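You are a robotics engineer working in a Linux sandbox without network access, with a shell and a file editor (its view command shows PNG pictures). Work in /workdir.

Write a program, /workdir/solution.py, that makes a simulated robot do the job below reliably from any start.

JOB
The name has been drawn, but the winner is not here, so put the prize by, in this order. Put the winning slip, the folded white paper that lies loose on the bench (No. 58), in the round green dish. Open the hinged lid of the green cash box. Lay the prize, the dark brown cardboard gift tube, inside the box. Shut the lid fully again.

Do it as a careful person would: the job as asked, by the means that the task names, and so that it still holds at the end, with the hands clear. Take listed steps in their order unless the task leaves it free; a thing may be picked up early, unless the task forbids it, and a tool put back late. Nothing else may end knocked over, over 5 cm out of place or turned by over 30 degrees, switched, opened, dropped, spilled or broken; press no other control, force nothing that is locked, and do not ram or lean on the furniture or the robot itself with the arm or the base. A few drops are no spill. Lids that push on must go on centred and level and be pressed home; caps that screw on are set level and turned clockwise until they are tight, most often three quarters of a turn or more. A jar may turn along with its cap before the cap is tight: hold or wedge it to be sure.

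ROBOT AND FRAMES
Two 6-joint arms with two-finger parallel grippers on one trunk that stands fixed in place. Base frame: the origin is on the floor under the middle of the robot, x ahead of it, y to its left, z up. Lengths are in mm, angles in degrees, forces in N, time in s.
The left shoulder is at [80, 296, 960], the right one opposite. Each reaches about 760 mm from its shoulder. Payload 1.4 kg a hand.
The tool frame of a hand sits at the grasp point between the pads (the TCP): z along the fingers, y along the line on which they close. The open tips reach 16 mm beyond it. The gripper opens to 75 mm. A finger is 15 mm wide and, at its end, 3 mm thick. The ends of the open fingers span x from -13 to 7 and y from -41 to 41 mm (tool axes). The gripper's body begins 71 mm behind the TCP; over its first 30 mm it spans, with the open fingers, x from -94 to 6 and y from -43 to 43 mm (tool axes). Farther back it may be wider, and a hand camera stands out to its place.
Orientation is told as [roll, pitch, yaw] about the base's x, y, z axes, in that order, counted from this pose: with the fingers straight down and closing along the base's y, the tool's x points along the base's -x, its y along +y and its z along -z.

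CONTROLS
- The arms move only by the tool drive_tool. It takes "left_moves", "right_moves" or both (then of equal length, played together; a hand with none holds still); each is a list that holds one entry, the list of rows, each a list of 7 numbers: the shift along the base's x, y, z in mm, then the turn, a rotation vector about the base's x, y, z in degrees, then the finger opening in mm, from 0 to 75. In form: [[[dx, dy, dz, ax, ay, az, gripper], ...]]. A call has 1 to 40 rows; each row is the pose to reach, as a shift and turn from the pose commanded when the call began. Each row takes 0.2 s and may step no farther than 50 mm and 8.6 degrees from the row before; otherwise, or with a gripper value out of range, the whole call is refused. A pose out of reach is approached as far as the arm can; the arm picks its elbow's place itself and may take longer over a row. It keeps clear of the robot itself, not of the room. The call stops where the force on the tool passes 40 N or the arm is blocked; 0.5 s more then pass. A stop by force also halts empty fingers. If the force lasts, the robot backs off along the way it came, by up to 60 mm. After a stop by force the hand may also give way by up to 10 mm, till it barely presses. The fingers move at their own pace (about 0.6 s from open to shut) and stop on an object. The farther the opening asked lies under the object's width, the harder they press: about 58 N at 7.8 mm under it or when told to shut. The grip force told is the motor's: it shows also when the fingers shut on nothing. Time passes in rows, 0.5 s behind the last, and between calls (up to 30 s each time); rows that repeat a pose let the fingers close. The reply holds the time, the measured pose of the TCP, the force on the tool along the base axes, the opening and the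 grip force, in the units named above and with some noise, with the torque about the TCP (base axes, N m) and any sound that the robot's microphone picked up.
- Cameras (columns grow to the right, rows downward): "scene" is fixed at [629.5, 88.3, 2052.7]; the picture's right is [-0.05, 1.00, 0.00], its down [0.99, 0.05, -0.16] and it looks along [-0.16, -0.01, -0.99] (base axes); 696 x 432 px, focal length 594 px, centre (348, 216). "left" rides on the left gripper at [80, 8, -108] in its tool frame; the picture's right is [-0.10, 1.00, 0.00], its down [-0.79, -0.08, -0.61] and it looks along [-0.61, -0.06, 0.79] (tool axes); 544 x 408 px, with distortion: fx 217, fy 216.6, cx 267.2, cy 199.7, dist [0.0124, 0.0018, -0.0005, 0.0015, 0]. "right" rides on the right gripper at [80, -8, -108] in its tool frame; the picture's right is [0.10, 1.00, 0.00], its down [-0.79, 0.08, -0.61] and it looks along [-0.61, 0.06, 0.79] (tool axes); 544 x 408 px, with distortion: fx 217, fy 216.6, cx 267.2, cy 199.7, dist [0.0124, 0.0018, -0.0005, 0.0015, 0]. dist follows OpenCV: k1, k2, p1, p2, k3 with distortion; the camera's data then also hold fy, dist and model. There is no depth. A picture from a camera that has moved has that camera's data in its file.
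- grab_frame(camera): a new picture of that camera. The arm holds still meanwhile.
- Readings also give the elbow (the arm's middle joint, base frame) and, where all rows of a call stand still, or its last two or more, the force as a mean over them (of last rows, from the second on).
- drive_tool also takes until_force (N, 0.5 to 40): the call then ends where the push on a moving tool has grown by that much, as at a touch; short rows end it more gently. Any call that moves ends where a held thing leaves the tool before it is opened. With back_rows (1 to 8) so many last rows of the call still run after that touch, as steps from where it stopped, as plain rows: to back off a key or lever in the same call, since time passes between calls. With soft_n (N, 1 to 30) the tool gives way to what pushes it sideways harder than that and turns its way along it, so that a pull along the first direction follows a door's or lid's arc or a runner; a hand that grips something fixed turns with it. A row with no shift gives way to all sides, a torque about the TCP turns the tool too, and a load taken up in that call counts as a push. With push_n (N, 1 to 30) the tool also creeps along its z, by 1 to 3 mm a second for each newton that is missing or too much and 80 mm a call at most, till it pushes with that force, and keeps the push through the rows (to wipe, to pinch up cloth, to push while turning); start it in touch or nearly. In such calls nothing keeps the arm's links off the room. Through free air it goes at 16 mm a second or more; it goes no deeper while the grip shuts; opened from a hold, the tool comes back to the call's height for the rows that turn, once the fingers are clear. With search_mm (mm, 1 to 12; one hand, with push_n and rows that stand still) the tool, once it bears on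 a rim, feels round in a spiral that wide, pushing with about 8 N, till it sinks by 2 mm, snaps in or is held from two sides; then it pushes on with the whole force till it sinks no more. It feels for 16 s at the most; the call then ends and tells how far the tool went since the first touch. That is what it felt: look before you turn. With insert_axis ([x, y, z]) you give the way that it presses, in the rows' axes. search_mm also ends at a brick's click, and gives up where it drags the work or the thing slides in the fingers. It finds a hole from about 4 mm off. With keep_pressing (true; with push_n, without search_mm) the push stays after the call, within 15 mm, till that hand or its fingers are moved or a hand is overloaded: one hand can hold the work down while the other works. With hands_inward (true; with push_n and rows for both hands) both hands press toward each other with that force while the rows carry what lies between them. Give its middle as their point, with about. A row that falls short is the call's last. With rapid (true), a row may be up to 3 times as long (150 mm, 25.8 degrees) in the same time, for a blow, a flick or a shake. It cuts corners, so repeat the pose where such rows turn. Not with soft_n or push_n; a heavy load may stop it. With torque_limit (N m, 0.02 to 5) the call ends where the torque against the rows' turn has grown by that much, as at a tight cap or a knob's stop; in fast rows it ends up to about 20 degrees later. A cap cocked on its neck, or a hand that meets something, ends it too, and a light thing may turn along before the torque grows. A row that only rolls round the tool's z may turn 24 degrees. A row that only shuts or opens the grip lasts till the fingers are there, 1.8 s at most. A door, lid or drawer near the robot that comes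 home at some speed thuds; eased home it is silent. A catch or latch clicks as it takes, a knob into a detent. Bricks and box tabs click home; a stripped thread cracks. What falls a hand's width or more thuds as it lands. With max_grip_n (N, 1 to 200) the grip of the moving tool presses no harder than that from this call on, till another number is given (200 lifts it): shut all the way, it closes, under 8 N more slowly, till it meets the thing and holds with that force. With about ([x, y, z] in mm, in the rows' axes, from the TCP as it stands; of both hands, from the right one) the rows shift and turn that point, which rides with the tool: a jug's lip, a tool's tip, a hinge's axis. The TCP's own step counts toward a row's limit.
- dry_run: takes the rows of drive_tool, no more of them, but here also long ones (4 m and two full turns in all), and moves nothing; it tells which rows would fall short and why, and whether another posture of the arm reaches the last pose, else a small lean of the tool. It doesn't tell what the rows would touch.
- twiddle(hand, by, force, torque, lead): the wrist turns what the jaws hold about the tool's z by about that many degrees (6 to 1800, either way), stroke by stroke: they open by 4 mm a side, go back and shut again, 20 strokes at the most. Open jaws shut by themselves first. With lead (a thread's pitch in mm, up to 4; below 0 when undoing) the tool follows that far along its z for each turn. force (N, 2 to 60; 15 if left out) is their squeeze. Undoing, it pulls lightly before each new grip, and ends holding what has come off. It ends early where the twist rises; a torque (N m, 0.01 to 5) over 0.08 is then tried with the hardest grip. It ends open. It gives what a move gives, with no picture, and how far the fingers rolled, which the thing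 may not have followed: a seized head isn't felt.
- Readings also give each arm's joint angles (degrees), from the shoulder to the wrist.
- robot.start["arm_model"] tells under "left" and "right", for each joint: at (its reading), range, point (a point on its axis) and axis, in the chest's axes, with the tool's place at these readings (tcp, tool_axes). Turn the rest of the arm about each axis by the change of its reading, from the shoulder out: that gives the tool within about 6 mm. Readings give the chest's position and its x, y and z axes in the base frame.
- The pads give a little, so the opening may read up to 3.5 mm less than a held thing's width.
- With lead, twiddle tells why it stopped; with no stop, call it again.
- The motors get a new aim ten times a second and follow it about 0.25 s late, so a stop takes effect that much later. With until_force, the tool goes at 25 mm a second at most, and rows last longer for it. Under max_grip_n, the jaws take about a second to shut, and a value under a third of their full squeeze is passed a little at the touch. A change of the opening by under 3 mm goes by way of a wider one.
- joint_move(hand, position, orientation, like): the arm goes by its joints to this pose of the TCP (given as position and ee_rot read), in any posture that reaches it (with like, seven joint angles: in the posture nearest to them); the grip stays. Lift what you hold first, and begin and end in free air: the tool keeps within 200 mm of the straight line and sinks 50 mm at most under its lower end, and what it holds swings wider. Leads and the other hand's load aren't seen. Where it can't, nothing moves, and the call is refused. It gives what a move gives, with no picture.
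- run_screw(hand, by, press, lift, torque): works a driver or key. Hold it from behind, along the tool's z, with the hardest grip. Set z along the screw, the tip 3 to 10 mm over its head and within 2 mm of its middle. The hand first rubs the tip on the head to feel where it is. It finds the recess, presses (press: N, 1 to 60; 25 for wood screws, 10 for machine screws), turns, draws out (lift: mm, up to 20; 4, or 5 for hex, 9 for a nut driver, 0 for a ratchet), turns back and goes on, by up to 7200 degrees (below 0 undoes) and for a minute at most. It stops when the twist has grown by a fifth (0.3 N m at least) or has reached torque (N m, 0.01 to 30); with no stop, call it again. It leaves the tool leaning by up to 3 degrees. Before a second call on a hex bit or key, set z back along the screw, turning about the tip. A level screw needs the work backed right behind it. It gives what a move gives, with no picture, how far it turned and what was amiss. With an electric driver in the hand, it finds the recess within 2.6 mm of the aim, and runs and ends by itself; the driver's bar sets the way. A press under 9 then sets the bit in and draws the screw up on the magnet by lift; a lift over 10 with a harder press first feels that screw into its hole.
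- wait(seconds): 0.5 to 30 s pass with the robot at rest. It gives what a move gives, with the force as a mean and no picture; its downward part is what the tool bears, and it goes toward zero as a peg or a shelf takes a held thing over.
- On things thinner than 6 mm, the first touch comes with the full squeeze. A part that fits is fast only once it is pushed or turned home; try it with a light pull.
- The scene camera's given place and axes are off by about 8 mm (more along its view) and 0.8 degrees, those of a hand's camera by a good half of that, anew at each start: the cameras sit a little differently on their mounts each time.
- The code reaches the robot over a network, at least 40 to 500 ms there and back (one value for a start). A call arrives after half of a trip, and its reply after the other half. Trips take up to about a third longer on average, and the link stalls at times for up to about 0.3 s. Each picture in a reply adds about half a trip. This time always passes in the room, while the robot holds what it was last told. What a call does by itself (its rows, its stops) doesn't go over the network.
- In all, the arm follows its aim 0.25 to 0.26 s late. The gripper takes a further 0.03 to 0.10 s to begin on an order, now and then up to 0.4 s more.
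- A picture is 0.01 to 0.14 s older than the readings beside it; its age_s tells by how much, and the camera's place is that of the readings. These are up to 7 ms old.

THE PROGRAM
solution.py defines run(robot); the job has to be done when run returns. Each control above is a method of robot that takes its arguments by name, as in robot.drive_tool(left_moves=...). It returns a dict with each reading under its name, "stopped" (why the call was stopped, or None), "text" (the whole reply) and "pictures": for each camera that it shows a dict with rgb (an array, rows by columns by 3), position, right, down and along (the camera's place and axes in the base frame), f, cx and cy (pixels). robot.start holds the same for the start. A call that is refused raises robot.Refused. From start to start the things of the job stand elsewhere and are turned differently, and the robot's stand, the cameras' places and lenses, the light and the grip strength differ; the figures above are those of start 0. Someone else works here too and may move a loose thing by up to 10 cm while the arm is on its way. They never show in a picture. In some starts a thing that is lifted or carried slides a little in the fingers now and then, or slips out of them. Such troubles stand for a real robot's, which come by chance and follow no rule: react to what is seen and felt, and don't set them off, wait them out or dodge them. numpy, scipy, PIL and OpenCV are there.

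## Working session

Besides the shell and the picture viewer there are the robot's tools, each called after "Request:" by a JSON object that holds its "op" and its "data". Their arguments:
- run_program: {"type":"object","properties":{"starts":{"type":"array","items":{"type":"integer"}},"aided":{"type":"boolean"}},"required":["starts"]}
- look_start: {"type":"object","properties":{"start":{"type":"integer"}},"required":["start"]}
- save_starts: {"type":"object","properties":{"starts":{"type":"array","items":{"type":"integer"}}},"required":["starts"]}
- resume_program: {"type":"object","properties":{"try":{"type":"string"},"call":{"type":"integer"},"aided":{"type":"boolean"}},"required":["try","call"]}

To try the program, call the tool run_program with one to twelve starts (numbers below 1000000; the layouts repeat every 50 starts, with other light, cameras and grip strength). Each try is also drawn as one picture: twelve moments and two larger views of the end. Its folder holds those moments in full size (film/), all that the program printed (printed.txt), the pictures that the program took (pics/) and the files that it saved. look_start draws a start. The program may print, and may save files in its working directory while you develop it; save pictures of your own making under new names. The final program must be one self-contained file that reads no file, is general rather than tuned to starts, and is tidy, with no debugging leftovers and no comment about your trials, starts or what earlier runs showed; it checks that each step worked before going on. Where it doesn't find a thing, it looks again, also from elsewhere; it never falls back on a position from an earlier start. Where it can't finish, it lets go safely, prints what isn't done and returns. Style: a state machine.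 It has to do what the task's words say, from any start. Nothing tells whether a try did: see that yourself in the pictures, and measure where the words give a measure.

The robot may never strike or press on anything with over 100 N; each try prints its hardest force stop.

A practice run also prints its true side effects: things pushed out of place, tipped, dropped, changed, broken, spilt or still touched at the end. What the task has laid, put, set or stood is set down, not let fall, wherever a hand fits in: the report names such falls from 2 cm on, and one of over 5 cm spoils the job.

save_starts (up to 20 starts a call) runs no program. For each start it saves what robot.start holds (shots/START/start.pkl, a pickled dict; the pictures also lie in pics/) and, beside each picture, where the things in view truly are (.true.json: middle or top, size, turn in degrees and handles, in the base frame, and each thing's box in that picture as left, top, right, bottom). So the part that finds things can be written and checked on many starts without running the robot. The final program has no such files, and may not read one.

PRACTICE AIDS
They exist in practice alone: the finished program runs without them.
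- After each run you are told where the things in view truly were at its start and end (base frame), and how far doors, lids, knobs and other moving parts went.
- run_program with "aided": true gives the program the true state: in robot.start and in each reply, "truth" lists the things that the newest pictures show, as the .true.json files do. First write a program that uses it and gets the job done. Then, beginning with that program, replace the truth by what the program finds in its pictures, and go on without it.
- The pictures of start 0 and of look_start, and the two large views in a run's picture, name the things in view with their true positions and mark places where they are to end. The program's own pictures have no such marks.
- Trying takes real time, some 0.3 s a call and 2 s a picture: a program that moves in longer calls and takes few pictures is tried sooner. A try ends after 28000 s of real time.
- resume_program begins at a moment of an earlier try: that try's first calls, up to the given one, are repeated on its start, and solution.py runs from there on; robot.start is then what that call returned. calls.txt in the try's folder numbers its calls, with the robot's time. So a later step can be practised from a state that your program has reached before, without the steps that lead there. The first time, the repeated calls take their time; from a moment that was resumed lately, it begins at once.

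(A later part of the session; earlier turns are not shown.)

```bash
cd /workdir && ls . src dev runs && cat src/a_geom.py && cat src/b_see.py
```

```text
.:
dev
pics
runs
shots
solution.py
src
start0

dev:
V.pkl
box.py
cam.py
drv.py
e1.py
e2.py
fing.py
head.py
kin.py
lib.py
m1.png
m2.png
mk.sh
mont.py
plan0.py
reg.py
summ.py
t1.py
t2.py
t3.py
t4.py
t5.py
t6.py
t7.py
t8.py
zoom.py

runs:
004_start14
005_start2
006_start2

src:
a_geom.py
b_see.py
"""Put the winning slip in the dish, then shut the gift tube in the cash box.

Things are located in the scene picture. A hand's picture is matched to the grain
of the bench in that picture, which tells where the hand truly is. Grips and
paths are searched against a model of the arm and of what stands on the bench.
Lengths are in mm and angles in degrees. A spot is (x, y, heading) on the bench.
"""
import copy

import cv2
import numpy as np
from scipy import ndimage
from scipy.optimize import least_squares
from scipy.spatial.transform import Rotation

RNG = np.random.default_rng(0)
X, Y, Z = np.eye(3)
DOWN = np.diag([-1.0, 1.0, -1.0])
BENCH = 910.0


class Setback(Exception):
    """A step did not work as planned."""


# ---------------------------------------------------------------- geometry

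def unit(v):
    return v / np.linalg.norm(v, axis=-1, keepdims=True)


def spin(vector):
    """Rotation matrices of rotation vectors."""
    vector = np.asarray(vector, float)
    matrices = Rotation.from_rotvec(vector.reshape(-1, 3), degrees=True).as_matrix()
    return matrices.reshape(vector.shape + (3,))


def turn(axis, angle):
    return spin(np.multiply.outer(angle, axis))


def turn_between(start, end):
    return Rotation.from_matrix(end @ np.swapaxes(start, -1, -2)).as_rotvec(degrees=True)


def apply(matrix, vector):
    return np.einsum('...ij,...j->...i', matrix, vector)


def vec(*parts):
    return np.stack(np.broadcast_arrays(*parts), -1).astype(float)


def placed(spot, points):
    """Points of a thing, given in its own frame, when it stands at a spot."""
    spot = np.asarray(spot, float)
    return apply(turn(Z, spot[..., 2]), points) + vec(spot[..., 0], spot[..., 1], BENCH)


def within(spot, points):
    """The inverse of placed()."""
    return (points - placed(spot, np.zeros(3))) @ turn(Z, spot[2])


def apart(a, b):
    return np.hypot(a[0] - b[0], a[1] - b[1])


def wrapped(angle, period=360.0):
    return (angle + period / 2) % period - period / 2


def search(score, low, high, count, rounds, seeds=()):
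    """Maximise a vectorised score between bounds by ever narrower random draws."""
    low, high = np.asarray(low, float), np.asarray(high, float)
    draws = np.vstack([*seeds, RNG.uniform(low, high, (2 * count, len(low)))])
    for done in range(rounds):
        values = score(draws)
        order = np.argsort(-values)[:max(count // (10 + 5 * done), 3)]
        best = draws[order]
        noise = RNG.normal(size=(count, len(low))) * (high - low) * 0.13 * 0.62 ** done
        offspring = best[RNG.integers(len(best), size=count)] + noise
        draws = np.vstack([best, np.clip(offspring, low, high)])
    return best[0], values[order[0]]


# ------------------------------------------------------ shapes of the things

def rounded_rectangle(half_x, half_y, height, radius=9.0):
    t = np.radians([0, 30, 60, 90])
    corner = vec(half_x + radius * (np.cos(t) - 1), half_y + radius * (np.sin(t) - 1), height)
    return np.vstack([corner * [i, j, 1] for i in (1, -1) for j in (1, -1)])


def circle(radius, height):
    t = np.radians(np.arange(0, 360, 18))
    return vec(radius * np.cos(t), radius * np.sin(t), height)


def octagon(along):
    t = np.radians(np.arange(22.5, 360, 45))
    return vec(along, 21 * np.cos(t), 20 + 21 * np.sin(t))


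# A shape is a list of convex parts. The x axis of the box runs from hinge to tab,
# that of the tube along it and that of the slip away from its fold.
HINGE = np.array([-86.0, 0.0, 54.0])
WIDE_OPEN = 105.0
BOX_BODY = np.vstack([rounded_rectangle(77, 118, 1), rounded_rectangle(83, 124, 54)])
BOX_LID = np.vstack([rounded_rectangle(*size) for size in
                     ((83, 124, 54), (81, 122, 75), (71, 112, 81), (53, 94, 82))])
TUBE = [np.vstack([octagon(-81.5), octagon(81.5)])]
DISH = [np.vstack([circle(48, 0), circle(65, 24)])]
SLIP = [vec([-19, -19, 17, 17], [-13, 13, -13, 13], 1),
        vec([-19, -19, -6, -6], [-13, 13, -13, 13], [0, 0, 29, 29])]


def box_shape(lid):
    return [BOX_BODY, HINGE + apply(turn(Y, -lid), BOX_LID - HINGE)]


# ---------------------------------------------------------------- pictures

WOOD_COLOUR = np.float32([215, 175, 118])


def blur(image, sigma):
    return cv2.GaussianBlur(image, (0, 0), sigma)


def halved(image):
    return cv2.resize(image, None, fx=0.5, fy=0.5, interpolation=cv2.INTER_AREA)


def grown(mask, pixels):
    return cv2.dilate(np.uint8(mask), np.ones((2 * pixels + 1,) * 2, np.uint8)) > 0


class View:
    """A picture, sorted by colour, with the place and the lens of its camera."""

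    def __init__(self, picture, gain=None):
        raw = np.float32(picture['rgb'])
        axes = np.array([picture['right'], picture['down'], picture['along']], float).T
        self.place = np.array(picture['position'], float)
        self.axes = Rotation.from_matrix(axes).as_matrix()
        self.focus = np.array([picture['f'], picture.get('fy', picture['f'])])
        self.centre = np.array([picture['cx'], picture['cy']]) - 0.5
        self.distortion = picture.get('dist', np.zeros(5))
        self.size = raw.shape[:2]
        self.hidden = np.zeros(self.size, bool)
        self.gain = self.balance(raw) if gain is None else gain
        self.rgb = raw * self.gain
        r, g, b = cv2.split(blur(self.rgb, 0.7))
        self.grain = np.log(self.rgb[..., 2] + 0.5 * self.rgb[..., 1] + 20)
        self.greenness = g - r
        self.green = (g - r > 2 + 0.04 * g) & (g > 0.95 * b)
        self.white = (g > 90) & (b > 0.85 * g) & (r > g) & (r < 1.3 * g)
        self.wood = (r > 80) & (r > 0.97 * g) & (g > 0.66 * r) & (b < 0.88 * g)
        self.dark = (r < 125) & (g < 85) & ~self.green & ~(self.wood & (b < 0.72 * g))
        self.brown = self.dark & (r > 1.25 * g + 2) & (r < 2 * g + 4) & (g > b)

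    @staticmethod
    def balance(raw):
        """Gains that give the bench its usual colour."""
        r, g, b = cv2.split(raw)
        wood = (r >= 0.97 * g) & (g > 0.45 * r) & (b < 0.8 * g) & (r > 100)
        return WOOD_COLOUR / np.median(raw[wood], 0) if wood.sum() > 1000 else np.float32(1)

    def bend(self, n):
        k1, k2, p1, p2, k3 = map(float, self.distortion)
        x, y = np.clip(n[..., 0], -3, 3), np.clip(n[..., 1], -3, 3)
        r = x * x + y * y
        radial = r * (k1 + r * (k2 + r * k3))
        return np.stack([x * radial + 2 * p1 * x * y + p2 * (r + 2 * x * x),
                         y * radial + 2 * p2 * x * y + p1 * (r + 2 * y * y)], -1)

    def lens(self, local):
        n = local[..., :2] / np.maximum(local[..., 2:], 5.0)
        return (n + self.bend(n)) * self.focus + self.centre

    def project(self, points):
        return self.lens((points - self.place) @ self.axes)

    def rays(self, pixels):
        """Lines of sight in the camera's axes."""
        n = seen = (pixels - self.centre) / self.focus
        for _ in range(3):
            n = seen - self.bend(n)
        return unit(vec(n[..., 0], n[..., 1], 1))

    def hit(self, rays, height):
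        """Where lines of sight come down to a height over the bench."""
        way = rays @ self.axes.T
        return self.place + way * (BENCH + height - self.place[2]) / np.minimum(way[..., 2:], -1e-3)

    def sample(self, image, points):
        pixels = np.float32(self.project(points))
        return cv2.remap(image, pixels[..., 0], pixels[..., 1], cv2.INTER_LINEAR)

    def silhouette(self, parts):
        mask = np.zeros(self.size, np.uint8)
        for points in parts:
            cv2.fillConvexPoly(mask, cv2.convexHull(np.int32(8 * self.project(points))), 1, shift=3)
        return mask > 0

    def outline(self, shape, spot):
        return self.silhouette([placed(spot, part) for part in shape])

    def moved(self, error, about):
        """The view with its camera turned about a point and shifted."""
        view, rotation = copy.copy(self), spin(error[3:])
        view.place = about + rotation @ (self.place - about) + error[:3]
        view.axes = rotation @ self.axes
        return view


# -------------------------------------------------- where a hand truly is

FINGER_EDGE = np.array([[-24, 37.5, -12], [-13, 37.5, 4], [-4, 37.5, 14], [6, 38.3, 15],
                        [6, 40.4, 15], [6, 42.8, 1], [6, 45.4, -12], [6, 49.8, -24]])


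def find_mount(view, tcp, axes):
    """How far a hand's camera sits off its given place, from the open fingers' edges."""
    ends = np.array([(a * [1, side, 1], b * [1, side, 1]) for side in (1, -1)
                     for a, b in zip(FINGER_EDGE, FINGER_EDGE[1:])]) @ axes.T + tcp
    along = np.repeat(ends[:, 1] - ends[:, 0], 5, 0)
    shares = np.tile(np.linspace(0.15, 0.85, 5), len(ends))
    points = np.repeat(ends[:, 0], 5, 0) + along * shares[:, None]
    du, dv = unit(view.project(points + unit(along)) - view.project(points)).T[..., None]
    slope_v, slope_u = np.gradient(blur(np.sqrt(view.rgb), 0.9), axis=(0, 1))
    best = np.zeros(3)
    for steps in (np.arange(-14, 14.1, 1.0), np.arange(-1.2, 1.3, 0.2)):
        shifts = best + vec(*np.meshgrid(steps, steps, steps)).reshape(-1, 3)
        seen = points - (shifts @ axes.T)[:, None]
        su, sv = view.sample(slope_u, seen), view.sample(slope_v, seen)
        edge = np.linalg.norm(su * dv - sv * du, axis=-1) - np.linalg.norm(su * du + sv * dv, axis=-1)
        best = shifts[np.sqrt(np.maximum(edge, 0)).mean(1).argmax()]
    return best


class GrainMatch:
    """Finds the error (shift, turn) of a hand's pose from the grain of the bench."""

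    def __init__(self, view, scene, tcp, expected, spread):
        self.view, self.scene, self.tcp = view, scene, tcp
        self.expected, self.spread = expected, np.asarray(spread, float)
        self.rays = view.rays(vec(*np.indices(view.size)[::-1]))
        self.bare = ~grown(~view.wood | view.hidden, 2)
        self.reference = np.dstack([scene.grain, ~grown(~scene.wood | scene.hidden, 2)])

    def compare(self, error):
        """The grain as seen and as foretold, where both show the bench, and the points there."""
        view = self.view.moved(error, self.tcp)
        points = view.hit(self.rays, 0)
        foretold = self.scene.sample(self.reference, points)
        steep = self.rays @ view.axes[2] < -0.14
        both = np.float32(halved(foretold[..., 1] * self.bare * steep) > 0.99)

        def mean(image, sigma):
            return blur(image * both, sigma) / (blur(both, sigma) + 1e-4)

        def detail(image):
            band = mean(image, 0.9) - mean(image, 4)
            return both * band / np.sqrt(mean(band * band, 7) + 0.008 ** 2)

        return detail(halved(view.grain)), detail(halved(foretold[..., 0])), both > 0, halved(points)

    def by_patches(self, error, reach, size=14):
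        seen, foretold, both, points = self.compare(error)
        seen = np.pad(seen, reach)
        matches, centres = [], []
        for v in range(size, both.shape[0] - size, 12):
            for u in range(size, both.shape[1] - size, 16):
                patch = np.s_[v - size:v + size + 1, u - size:u + size + 1]
                if both[v, u] and both[patch].mean() > 0.45:
                    around = seen[v - size:, u - size:][:2 * (size + reach) + 1, :2 * (size + reach) + 1]
                    match = cv2.matchTemplate(around, foretold[patch], cv2.TM_CCORR_NORMED)
                    matches.append(np.pad(np.maximum(match, 0) ** 2, 1))
                    centres.append((u, v))
        if len(centres) < 6:
            return error
        matches, centres = np.array(matches), np.array(centres)
        matches += ndimage.maximum_filter(matches, (1, 3, 3))
        points = points[centres[:, 1], centres[:, 0]] - self.tcp

        def score(errors):
            local = (points - errors[:, None, :3]) @ spin(errors[:, 3:]) + self.tcp
            shift = self.view.project(local) / 2 - 0.25 - centres
            u, v = np.clip(np.rint(shift + reach + 1), 0, 2 * reach + 2).astype(int).T
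            unlikely = (((errors - self.expected) / self.spread) ** 2).sum(1)
            return matches[np.arange(len(centres)), v.T, u.T].mean(1) - 0.004 * unlikely

        seeds = [error, error + RNG.normal(size=(3000, 6)) * self.spread * reach / 22]
        return search(score, error - 3 * self.spread, error + 3 * self.spread, 2000, 7, seeds)[0]

    def solve(self):
        """The error, or None if the two pictures do not agree."""
        error = self.by_patches(self.by_patches(self.expected, 22), 8)
        for _ in range(6):
            seen, foretold, both, points = self.compare(error)
            inner = ~grown(~both, 1)
            if inner.sum() < 1200:
                return None
            alike = blur(seen * foretold, 6) / np.sqrt(blur(seen ** 2, 6) * blur(foretold ** 2, 6) + 1e-6)
            slope = vec(*np.gradient((seen + foretold) / 2)[::-1])[inner]
            pixels = np.array([self.view.moved(error + step, self.tcp).project(points[inner]) / 2
                               for step in np.vstack([np.zeros(6), 0.1 * np.eye(6)])])
            effect = ((pixels[1:] - pixels[0]) * slope).sum(-1) / 0.1
            weighted = effect * np.clip(alike[inner], 0, 1) ** 4 / 12
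            pull = weighted @ (foretold - seen)[inner] - (error - self.expected) / self.spread ** 2
            error = error + 1.3 * np.linalg.solve(weighted @ effect.T + np.diag(self.spread ** -2), pull)
        agreement = (seen * foretold).sum() / np.sqrt((seen ** 2).sum() * (foretold ** 2).sum())
        trace('   match', error, 'agreement', round(float(agreement), 2), inner.sum())  #DEV
        return error if agreement > 0.55 else None


# ----------------------------------------------------------- finding things

def fit_outline(view, weight, shape, seed, reach, swing):
    """The spot near seed at which the shape covers the most weight in the picture."""
    limit = np.array(view.size[::-1])

    def score(spots):
        parts = [view.project(placed(spots[:, None], part)) for part in shape]
        pixels = np.concatenate(parts, 1)
        low = np.clip(pixels.min(1), 0, limit - 1).astype(int)
        high = np.clip(pixels.max(1) + 2, low + 1, limit).astype(int)
        values = []
        for i, (a, b) in enumerate(zip(low, high)):
            mask = np.zeros((b - a)[::-1], np.uint8)
            for part in parts:
                cv2.fillConvexPoly(mask, cv2.convexHull(np.int32(8 * (part[i] - a))), 1, shift=3)
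            values.append((weight[a[1]:b[1], a[0]:b[0]] * mask).sum())
        return np.array(values)

    span = np.array([reach, reach, swing])
    return search(score, seed - span, seed + span, 160, 8, [seed])


def candidates(view, seeds, colour, neutral, shape, allowed):
    """Fit the shape to each likely blob of seeds.

    Yields the spot, the pixels that it covers, the share of them that has the thing's
    colour and the share of their surroundings that has it too.
    """
    points = np.vstack(shape)
    known = ~(neutral | view.hidden)
    weight = np.float32(np.where(colour, 1, -1) * known)
    _, _, stats, centres = cv2.connectedComponentsWithStats(np.uint8(seeds & ~view.hidden))
    for area, centre in zip(stats[1:, cv2.CC_STAT_AREA], centres[1:]):
        seed = view.hit(view.rays(centre), points[:, 2].mean()) * [1, 1, 0]
        if area < 20 or not allowed(seed):
            continue
        if not 0.15 < area / (view.outline(shape, seed).sum() + 1) < 3.5:
            continue
        spot, _ = fit_outline(view, weight, shape, seed, 10 + 0.25 * np.ptp(points[:, 0]), 180)
        whole = view.outline(shape, spot)
        inside = whole & known
        if inside.sum() > max(20, 0.35 * whole.sum()):
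            margin = 1 + int(np.sqrt(whole.sum()) / 15)
            ring = grown(whole, 2 * margin + 1) & ~grown(whole, margin)
            yield spot, inside, colour[inside].mean(), (colour & known)[ring].mean()


def best_spot(rated, least):
    trace('   rated', sorted([(round(float(v), 2), s.round().tolist()) for v, s in rated])[::-1][:3])  #DEV
    value, spot = max(rated, key=lambda pair: pair[0], default=(-1, None))
    return spot if value > least else None


def find_slip(view, allowed):
    white = ~grown(~grown(view.white, 1), 1)
    found = candidates(view, white, white, view.dark, SLIP, allowed)
    return best_spot([(fill - 2 * spill, spot) for spot, _, fill, spill in found], 0.45)


def find_dish(view, allowed):
    green = ndimage.binary_fill_holes(~grown(~grown(view.green, 2), 2))
    found = candidates(view, green, green, view.hidden, DISH, allowed)
    return best_spot([(fill - spill, spot) for spot, _, fill, spill in found], 0.55)


def find_tube(view, allowed):
    seeds = grown(~grown(~grown(view.brown, 1), 2), 1)
    found = candidates(view, seeds, view.dark, view.white & grown(view.brown, 3), TUBE, allowed)
    rated = []
    for spot, inside, fill, spill in found:
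        caps = view.outline([np.vstack([octagon(69 * end), octagon(82 * end)]) for end in (1, -1)], spot)
        shares = [(view.brown & part).sum() / ((view.dark & part).sum() + 1)
                  for part in (inside & ~caps, inside & caps)]
        rated.append((fill - 0.5 * spill + shares[0] - 0.5 * shares[1], spot))
    return best_spot(rated, 1.1)


def fit_box_edges(view, spot, lid):
    """Refine the spot of the box on the edges between its green and the bench."""
    steps = np.arange(-6, 6.1, 0.25)
    greenness = np.where(view.hidden, np.float32(np.nan), view.greenness)
    start = spot
    for _ in range(3):
        points, normals = [], []
        for part in box_shape(lid):
            corners = view.project(placed(spot, part))
            hull = cv2.convexHull(np.float32(corners), returnPoints=False)[:, 0]
            for i, j in zip(hull, np.roll(hull, -1)):
                shares = np.linspace(0, 1, int(np.linalg.norm(part[j] - part[i]) / 4) + 1)[1:-1]
                points += [part[i] + share * (part[j] - part[i]) for share in shares]
                normals += [unit(corners[j] - corners[i])[::-1] * [1, -1]] * len(shares)
        points, normals = np.array(points), np.array(normals)
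        across = view.project(placed(spot, points))[:, None] + normals[:, None] * steps[:, None]
        profile = cv2.remap(greenness, *np.float32(across.T).swapaxes(1, 2), cv2.INTER_CUBIC,
                            borderValue=np.nan)
        clear = np.isfinite(profile).all(1) & (profile[:, 0] > 8) & (profile[:, -1] < 0)
        steepest = (profile[clear, :-8] - profile[clear, 8:]).argmax(1) + 4
        edge, points, normals = across[clear, steepest], points[clear], normals[clear]

        def misfit(trial):
            off = ((view.project(placed(trial, points)) - edge) * normals).sum(1)
            return np.r_[off, 0.3 * (trial - start)]

        spot = least_squares(misfit, spot, loss='soft_l1', f_scale=0.5).x
    return spot


def tab_evidence(view, spot):
    """Above zero if the shut box has its tab, not its two hinges, toward its x axis."""
    along = np.arange(-108.0, 109, 2)
    plain = (abs(abs(along) - 42) < 4) | (abs(along) > 97)
    trend = vec(1, along)
    evidence = 0.0
    for side in (1, -1):
        strip = placed(spot, vec(side * np.arange(80.0, 95), along[:, None], 57))
        colours = np.sqrt(view.sample(view.rgb, strip)).reshape(len(along), -1)
        odd = colours - trend @ np.linalg.lstsq(trend[plain], colours[plain], rcond=None)[0]
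        tab, *hinges = (np.sqrt((odd[abs(along - middle) < half].mean(0) ** 2).mean())
                        for middle, half in ((0, 29), (70, 16), (-70, 16)))
        evidence += side * (tab - min(hinges))
    return evidence


def find_box(view, before):
    """The spot of the box and the angle of its lid. before is its last spot, if any."""
    green = ndimage.binary_fill_holes(view.green)
    labels, count = ndimage.label(ndimage.binary_opening(green, iterations=3))
    if not count:
        return None, 0.0
    blob = labels == np.bincount(labels.ravel())[1:].argmax() + 1
    weight = np.float32(np.where(green, 1, np.where(view.white, -0.2, -1)) * ~view.hidden)
    seed = view.hit(view.rays(np.argwhere(blob).mean(0)[::-1]), 60)
    if before is None:
        lid, (spot, _) = 0.0, fit_outline(view, weight, box_shape(0), seed * [1, 1, 0], 50, 90)
        spot = fit_box_edges(view, spot, lid)
        trace('   tab evidence', tab_evidence(view, spot))  #DEV
        spot[2] += 0 if tab_evidence(view, spot) > 0 else 180
    else:
        seed[2] = before[2]
        fits = {lid: fit_outline(view, weight, box_shape(lid), seed, 70, 40) for lid in (0.0, WIDE_OPEN)}
        trace('   lid fits', fits)  #DEV
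        lid = max(fits, key=lambda angle: fits[angle][1])
        spot = fit_box_edges(view, fits[lid][0], lid)
    covered = green[view.outline(box_shape(lid), spot) & ~view.hidden]
    return (spot if covered.sum() > 0.7 * len(covered) else None), lid
```

```bash
cd /workdir && cat dev/kin.py dev/drv.py dev/e2.py dev/plan0.py dev/head.py dev/lib.py dev/mk.sh
```

```text
import numpy as np, cv2, pickle, time
from scipy.spatial.transform import Rotation as Rot

DOWN = np.diag([-1.0, 1.0, -1.0])
UP = np.array([0.0, 0.0, 1.0])
def unit(v):
    v = np.asarray(v, float)
    return v / np.linalg.norm(v, axis=-1, keepdims=True)
def rot(axis, deg):
    return Rot.from_rotvec(unit(axis) * np.radians(deg)).as_matrix()
def from_rpy(rpy):
    return Rot.from_euler('xyz', rpy, degrees=True).as_matrix() @ DOWN
def to_rpy(R):
    return Rot.from_matrix(R @ DOWN).as_euler('xyz', degrees=True)
WRIST = np.array([-44.0, 0.0, -166.5])
def ik(side, p, R):
    s = 1.0 if side == 'left' else -1.0
    p = np.asarray(p, float)
    w = p + R @ WRIST
    d = w - np.array([60.0, 300.0 * s, 960.0])
    az = np.arctan2(d[..., 1], d[..., 0])
    e = np.stack([np.cos(az), np.sin(az), 0 * az], -1)
    n = np.stack([-np.sin(az), np.cos(az), 0 * az], -1)
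    z = R[..., 2]
    ze, zn, zz = (z * e).sum(-1), (z * n).sum(-1), z[..., 2] + 0 * az
    pitch = np.arctan2(zz, ze)
    r = np.hypot(d[..., 0], d[..., 1]) - 20.0 - 74.0 * np.cos(pitch)
    h = d[..., 2] - 74.0 * np.sin(pitch)
    span = np.hypot(r, h)
    A, B = 264.0, 252.3
    bend = np.arccos(np.clip((span ** 2 - A * A - B * B) / (2 * A * B), -1, 1))
    upper = np.arctan2(h, r) + np.arctan2(B * np.sin(bend), A + B * np.cos(bend))
    a5 = -np.sin(pitch)[..., None] * e + np.cos(pitch)[..., None] * UP
    roll = np.arctan2((R[..., 1] * a5).sum(-1), -(R[..., 0] * a5).sum(-1))
    q = np.degrees(np.stack([-s * az, np.pi / 2 - upper, bend, upper - bend - pitch, s * np.arcsin(np.clip(zn, -1, 1)), -s * roll], -1))
    q = q + np.array([0, 0, 13.76, -13.76, 90, 0])
    return q, span
def aim(heading, tilt, roll=0.0):
    """fingers lean by tilt toward heading"""
    return rot(UP, heading) @ rot([0, 1, 0], -tilt) @ DOWN @ rot(UP, roll)
from fing import *
np.set_printoptions(precision=1, suppress=True, linewidth=200)
class Bot:
    def __init__(s, robot):
        s.r = robot; s.last = robot.start; s.log = [('start', robot.start)]; s.n = 0
        s.x = {h: np.zeros(6) for h in ('left', 'right')}
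        s.mount = {h: find_mount(View(robot.start['pictures'][h]), *s.read(h))[0] for h in s.x}
    def take(s, rep, tag=''):
        s.last = rep; s.n += 1
        s.log.append((tag, rep))
        return rep
    def save(s):
        pickle.dump(s.log, open('log.pkl', 'wb'))
    def read(s, h):
        return np.array(s.last[h + '_position']), from_rpy(s.last[h + '_ee_rot'])
    def pose(s, h):
        p, R = s.read(h); x = s.x[h]
        return p + x[:3], Rot.from_rotvec(x[3:], degrees=True).as_matrix() @ R
    def rows(s, h, way, step=35, turn=7, hold=0):
        p0, R0 = s.pose(h); rows = []; pa, Ra = p0, R0
        for p, R, g in way:
            p = np.asarray(p, float)
            rv = Rot.from_matrix(R @ Ra.T).as_rotvec()
            n = max(1, int(np.ceil(max(np.linalg.norm(p - pa) / step, np.degrees(np.linalg.norm(rv)) / turn))))
            for i in range(1, n + 1):
                pi = pa + (p - pa) * i / n; Ri = Rot.from_rotvec(rv * i / n).as_matrix() @ Ra
                rows.append((pi, Ri, g))
            pa, Ra = p, R
        return rows + [rows[-1]] * hold
    def go(s, h, way, step=35, turn=7, hold=0, **kw):
        rows = s.rows(h, way, step, turn, hold)
        p0, R0 = s.pose(h); Q = Rot.from_rotvec(s.x[h][3:], degrees=True).as_matrix()
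        for k in range(0, len(rows), 40):
            part = rows[k:k + 40]
            m = [[*map(float, p - p0), *map(float, Q.T @ Rot.from_matrix(R @ R0.T).as_rotvec(degrees=True)), float(g)] for p, R, g in part]
            rep = s.take(s.r.drive_tool(**{h + '_moves': [m]}, **kw), 'go')
            p0, R0 = part[-1][:2]
            if rep['stopped']: break
        p, R = s.pose(h)
        extra = [l for l in rep['text'].split('\n') if not l.startswith(('t:', 'left_', 'right_', 'chest', 'left joints', 'right joints'))]
        print(s.n, h, 't', rep['t'], 'aim', np.round(rows[-1][0]), 'err', np.round(p - rows[-1][0], 1), np.round(Rot.from_matrix(R @ rows[-1][1].T).as_rotvec(degrees=True), 1),
              'F', rep[h + '_force'], 'open', rep[h + '_opening'], rep[h + '_grasp_force'], 'q', np.delete(rep[h + '_joint angles'], 2).round(), rep['stopped'] or '', extra or '')
        return rep
    def grab(s, cam):
        rep = s.r.grab_frame(camera=cam); s.n += 1
        s.log.append((cam, rep))
        lid = [t for t in rep.get('truth', []) if t['name'] == 'cash box lid'] if isinstance(rep.get('truth'), list) else []
        print(s.n, 'grab', cam, [(t.get('now'), t.get('pivot'), t.get('axis')) for t in lid])
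        return View(rep['pictures'][cam])
    def fix(s, h, use=True):
        v = s.grab(h); p, R = s.read(h); v.p = v.p + R @ s.mount[h]
        res = register(v, s.scene, p)
        print('   fix', res)
        if use and res and res[1] > 0.7: s.x[h] = res[0]
        return moved(v, s.x[h], p)
def lid_frame(x, a):
    B = rot(UP, x[2])
    return place(x, HINGE), B @ rot([0, 1, 0], -a)
HANDLE = np.array([86., 0, 35.5]); TIP = np.array([2., 0, 10])
def run(robot):
    b = Bot(robot); h = 'left'
    now = lambda: [t['now'] for t in b.log[-1][1]['truth'] if t['name'] == 'cash box lid'][0]
    try:
        p, R = b.pose(h)
        b.go(h, [(p + [-20, 0, 120], R, 75), ([250, 480, 1080], aim(40, 25), 75)], hold=1)
        b.scene = b.grab('scene'); x, t = find_box(b.scene); print(x, t)
        p, R = b.pose('right')
        b.go('right', [(p + [-20, 0, 120], R, 75), ([330, -150, 1080], aim(60, 35), 75)], hold=1)
        G = lid_frame(x, 0)[1].T @ aim(x[2] + 90, 45)
        def at(a, back=0, g=0, turn=None):
            o, L = lid_frame(x, a); R = lid_frame(x, a if turn is None else turn)[1] @ G
            return (o + L @ (HANDLE + [0, 0, back]) - R @ TIP, R, g)
        b.go(h, [at(0, 60, 75)], hold=2); v = b.fix(h)
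        cur = 0
        for a1 in (40, 60, 75, 88, 100):
            b.go(h, [at(cur, 30, 35), at(cur, 10, 35)], hold=1); b.go(h, [at(cur, -1, 35)], step=8, hold=1)
            b.go(h, [at(cur, -3, 35)], step=8, hold=1);
            b.go(h, [(*b.pose(h), 0)], hold=3)
            b.go(h, [at(a) for a in np.arange(cur + 3, a1 + 1, 3)], hold=2); b.fix(h, False); b.grab('scene'); b.grab('right')
            b.go(h, [(*b.pose(h), 35)], hold=5); b.go(h, [at(a1, 35, 35)], hold=4); b.grab('scene'); cur = now()
        b.grab('right')
    finally:
        b.save()
from fing import *
LO = np.array([-110, -60, 20, -88, 2, -118.]); HI = np.array([110, 118, 165, 88, 178, 118.])
def turns(axis, deg):
    deg = np.asarray(deg, float)
    return Rot.from_rotvec(np.radians(deg).reshape(-1, 1) * np.asarray(axis, float)).as_matrix().reshape(deg.shape + (3, 3))
def hand_balls(opening):
    B = []
    for s in (1, -1):
        for z, back, thick in [(13, -3, 3), (4, -12, 5), (-6, -19, 7), (-16, -26, 9), (-27, -35, 13), (-39, -46, 16), (-52, -61, 20), (-65, -82, 23)]:
            r = thick / 2
            for x in np.linspace(6 - r, back + r, 2 + int(-back / 22)):
                B.append((x, s * (opening / 2 + r), z, r))
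    B += [(x, y, -86, 16) for x in (-9, -32, -56, -79) for y in (-32, -11, 11, 32)]
    B += [(-44, 0, z, 31) for z in (-115, -140, -165)] + [(-80, 0, -112, 18)]
    B += [(x, 0, -110, 12) for x in (-5, 12, 29, 46, 63)] + [(84, 0, -113, 22)]
    return np.array(B, float)
def arm_balls(side, p, R, q, opening):
    s = 1.0 if side == 'left' else -1.0
    H = hand_balls(opening)
    pts = p[..., None, :] + H[:, :3] @ np.swapaxes(R, -1, -2)
    az = np.radians(-s * q[..., 0]); upper = np.radians(90 - q[..., 1]); fore = upper - np.radians(q[..., 2] - 13.76); pitch = fore - np.radians(q[..., 3] + 13.76)
    d = lambda a: np.stack([np.cos(az) * np.cos(a), np.sin(az) * np.cos(a), np.sin(a)], -1)
    w = p + R @ WRIST; j4 = w - 74 * d(pitch); up = d(pitch + np.pi / 2)
    more = [w + 40 * up, w + 72 * up, j4, j4 + 40 * up + 25 * d(pitch)] + [j4 - k * d(fore - np.radians(13.76)) for k in (45, 90, 135, 180)]
    return np.concatenate([pts, np.stack(more, -2)], -2).astype(np.float32), np.r_[H[:, 3], 33, 35, 42, 30, 38, 35, 35, 35].astype(np.float32)
def slab(P, mid, half):
    d = np.abs(P - np.float32(mid)) - np.float32(half)
    return np.linalg.norm(np.maximum(d, 0), axis=-1) + np.minimum(d.max(-1), 0)
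def lid_frame(x, a):
    return place(x, HINGE), rot(UP, x[2]) @ turns([0, 1, 0], -np.asarray(a))
def box_gap(P, x, a, lid=True):
    Q = (P - np.float32([x[0], x[1], 0])) @ rot(UP, x[2]).astype(np.float32)
    low = np.clip(963 - Q[..., 2], 0, 53)
    d = np.hypot(slab(Q[..., :2], [0, 0], [82, 123]) + low * 0.113, np.maximum(Q[..., 2] - 963, 0)) - 1
    d = np.minimum(d, P[..., 2] - 910)
    if not lid: return d
    o, L = lid_frame(x, a); Q = (P - o.astype(np.float32)) @ L.astype(np.float32)
    return np.minimum(d, slab(Q, [88, 0, 14], [87, 124, 14]))
def slack(q, span):
    return np.minimum(np.minimum(q - LO, HI - q)[..., [0, 1, 3, 4, 5]].min(-1), np.minimum((516 - span) / 2, HI[2] - q[..., 2]))
HANDLE = np.array([86., 0, 35.5]); TIP = np.array([1., 0, 9])
np.set_printoptions(precision=1, suppress=True, linewidth=200)
def trace(*a): print(*a)
import glob, pickle, json, time, sys
for f in sorted(glob.glob('/workdir/src/*.py'))+['/workdir/dev/head.py']:
    exec(compile(open(f).read(), f, 'exec'))
from mont import mont
from cam import load, true_box
def draw(view, items, k=1):
    im=np.uint8(np.clip(view.rgb,0,255))[...,::-1].copy()
    im[view.hidden]=im[view.hidden]//2+np.uint8([60,0,0])
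    im=cv2.resize(im,None,fx=k,fy=k,interpolation=cv2.INTER_CUBIC)
    for shape,spot in items:
        if spot is not None:
            for p in shape: cv2.polylines(im,[cv2.convexHull(np.int32((view.project(placed(spot,p))+.5)*k))],True,(255,0,255),1)
    return im
cd /workdir; (echo "import copy, json"; cat dev/kin.py dev/cam.py dev/reg.py dev/box.py dev/fing.py dev/drv.py $1) | grep -v -E '^from (kin|cam|reg|box|fing) import' > solution.py
```

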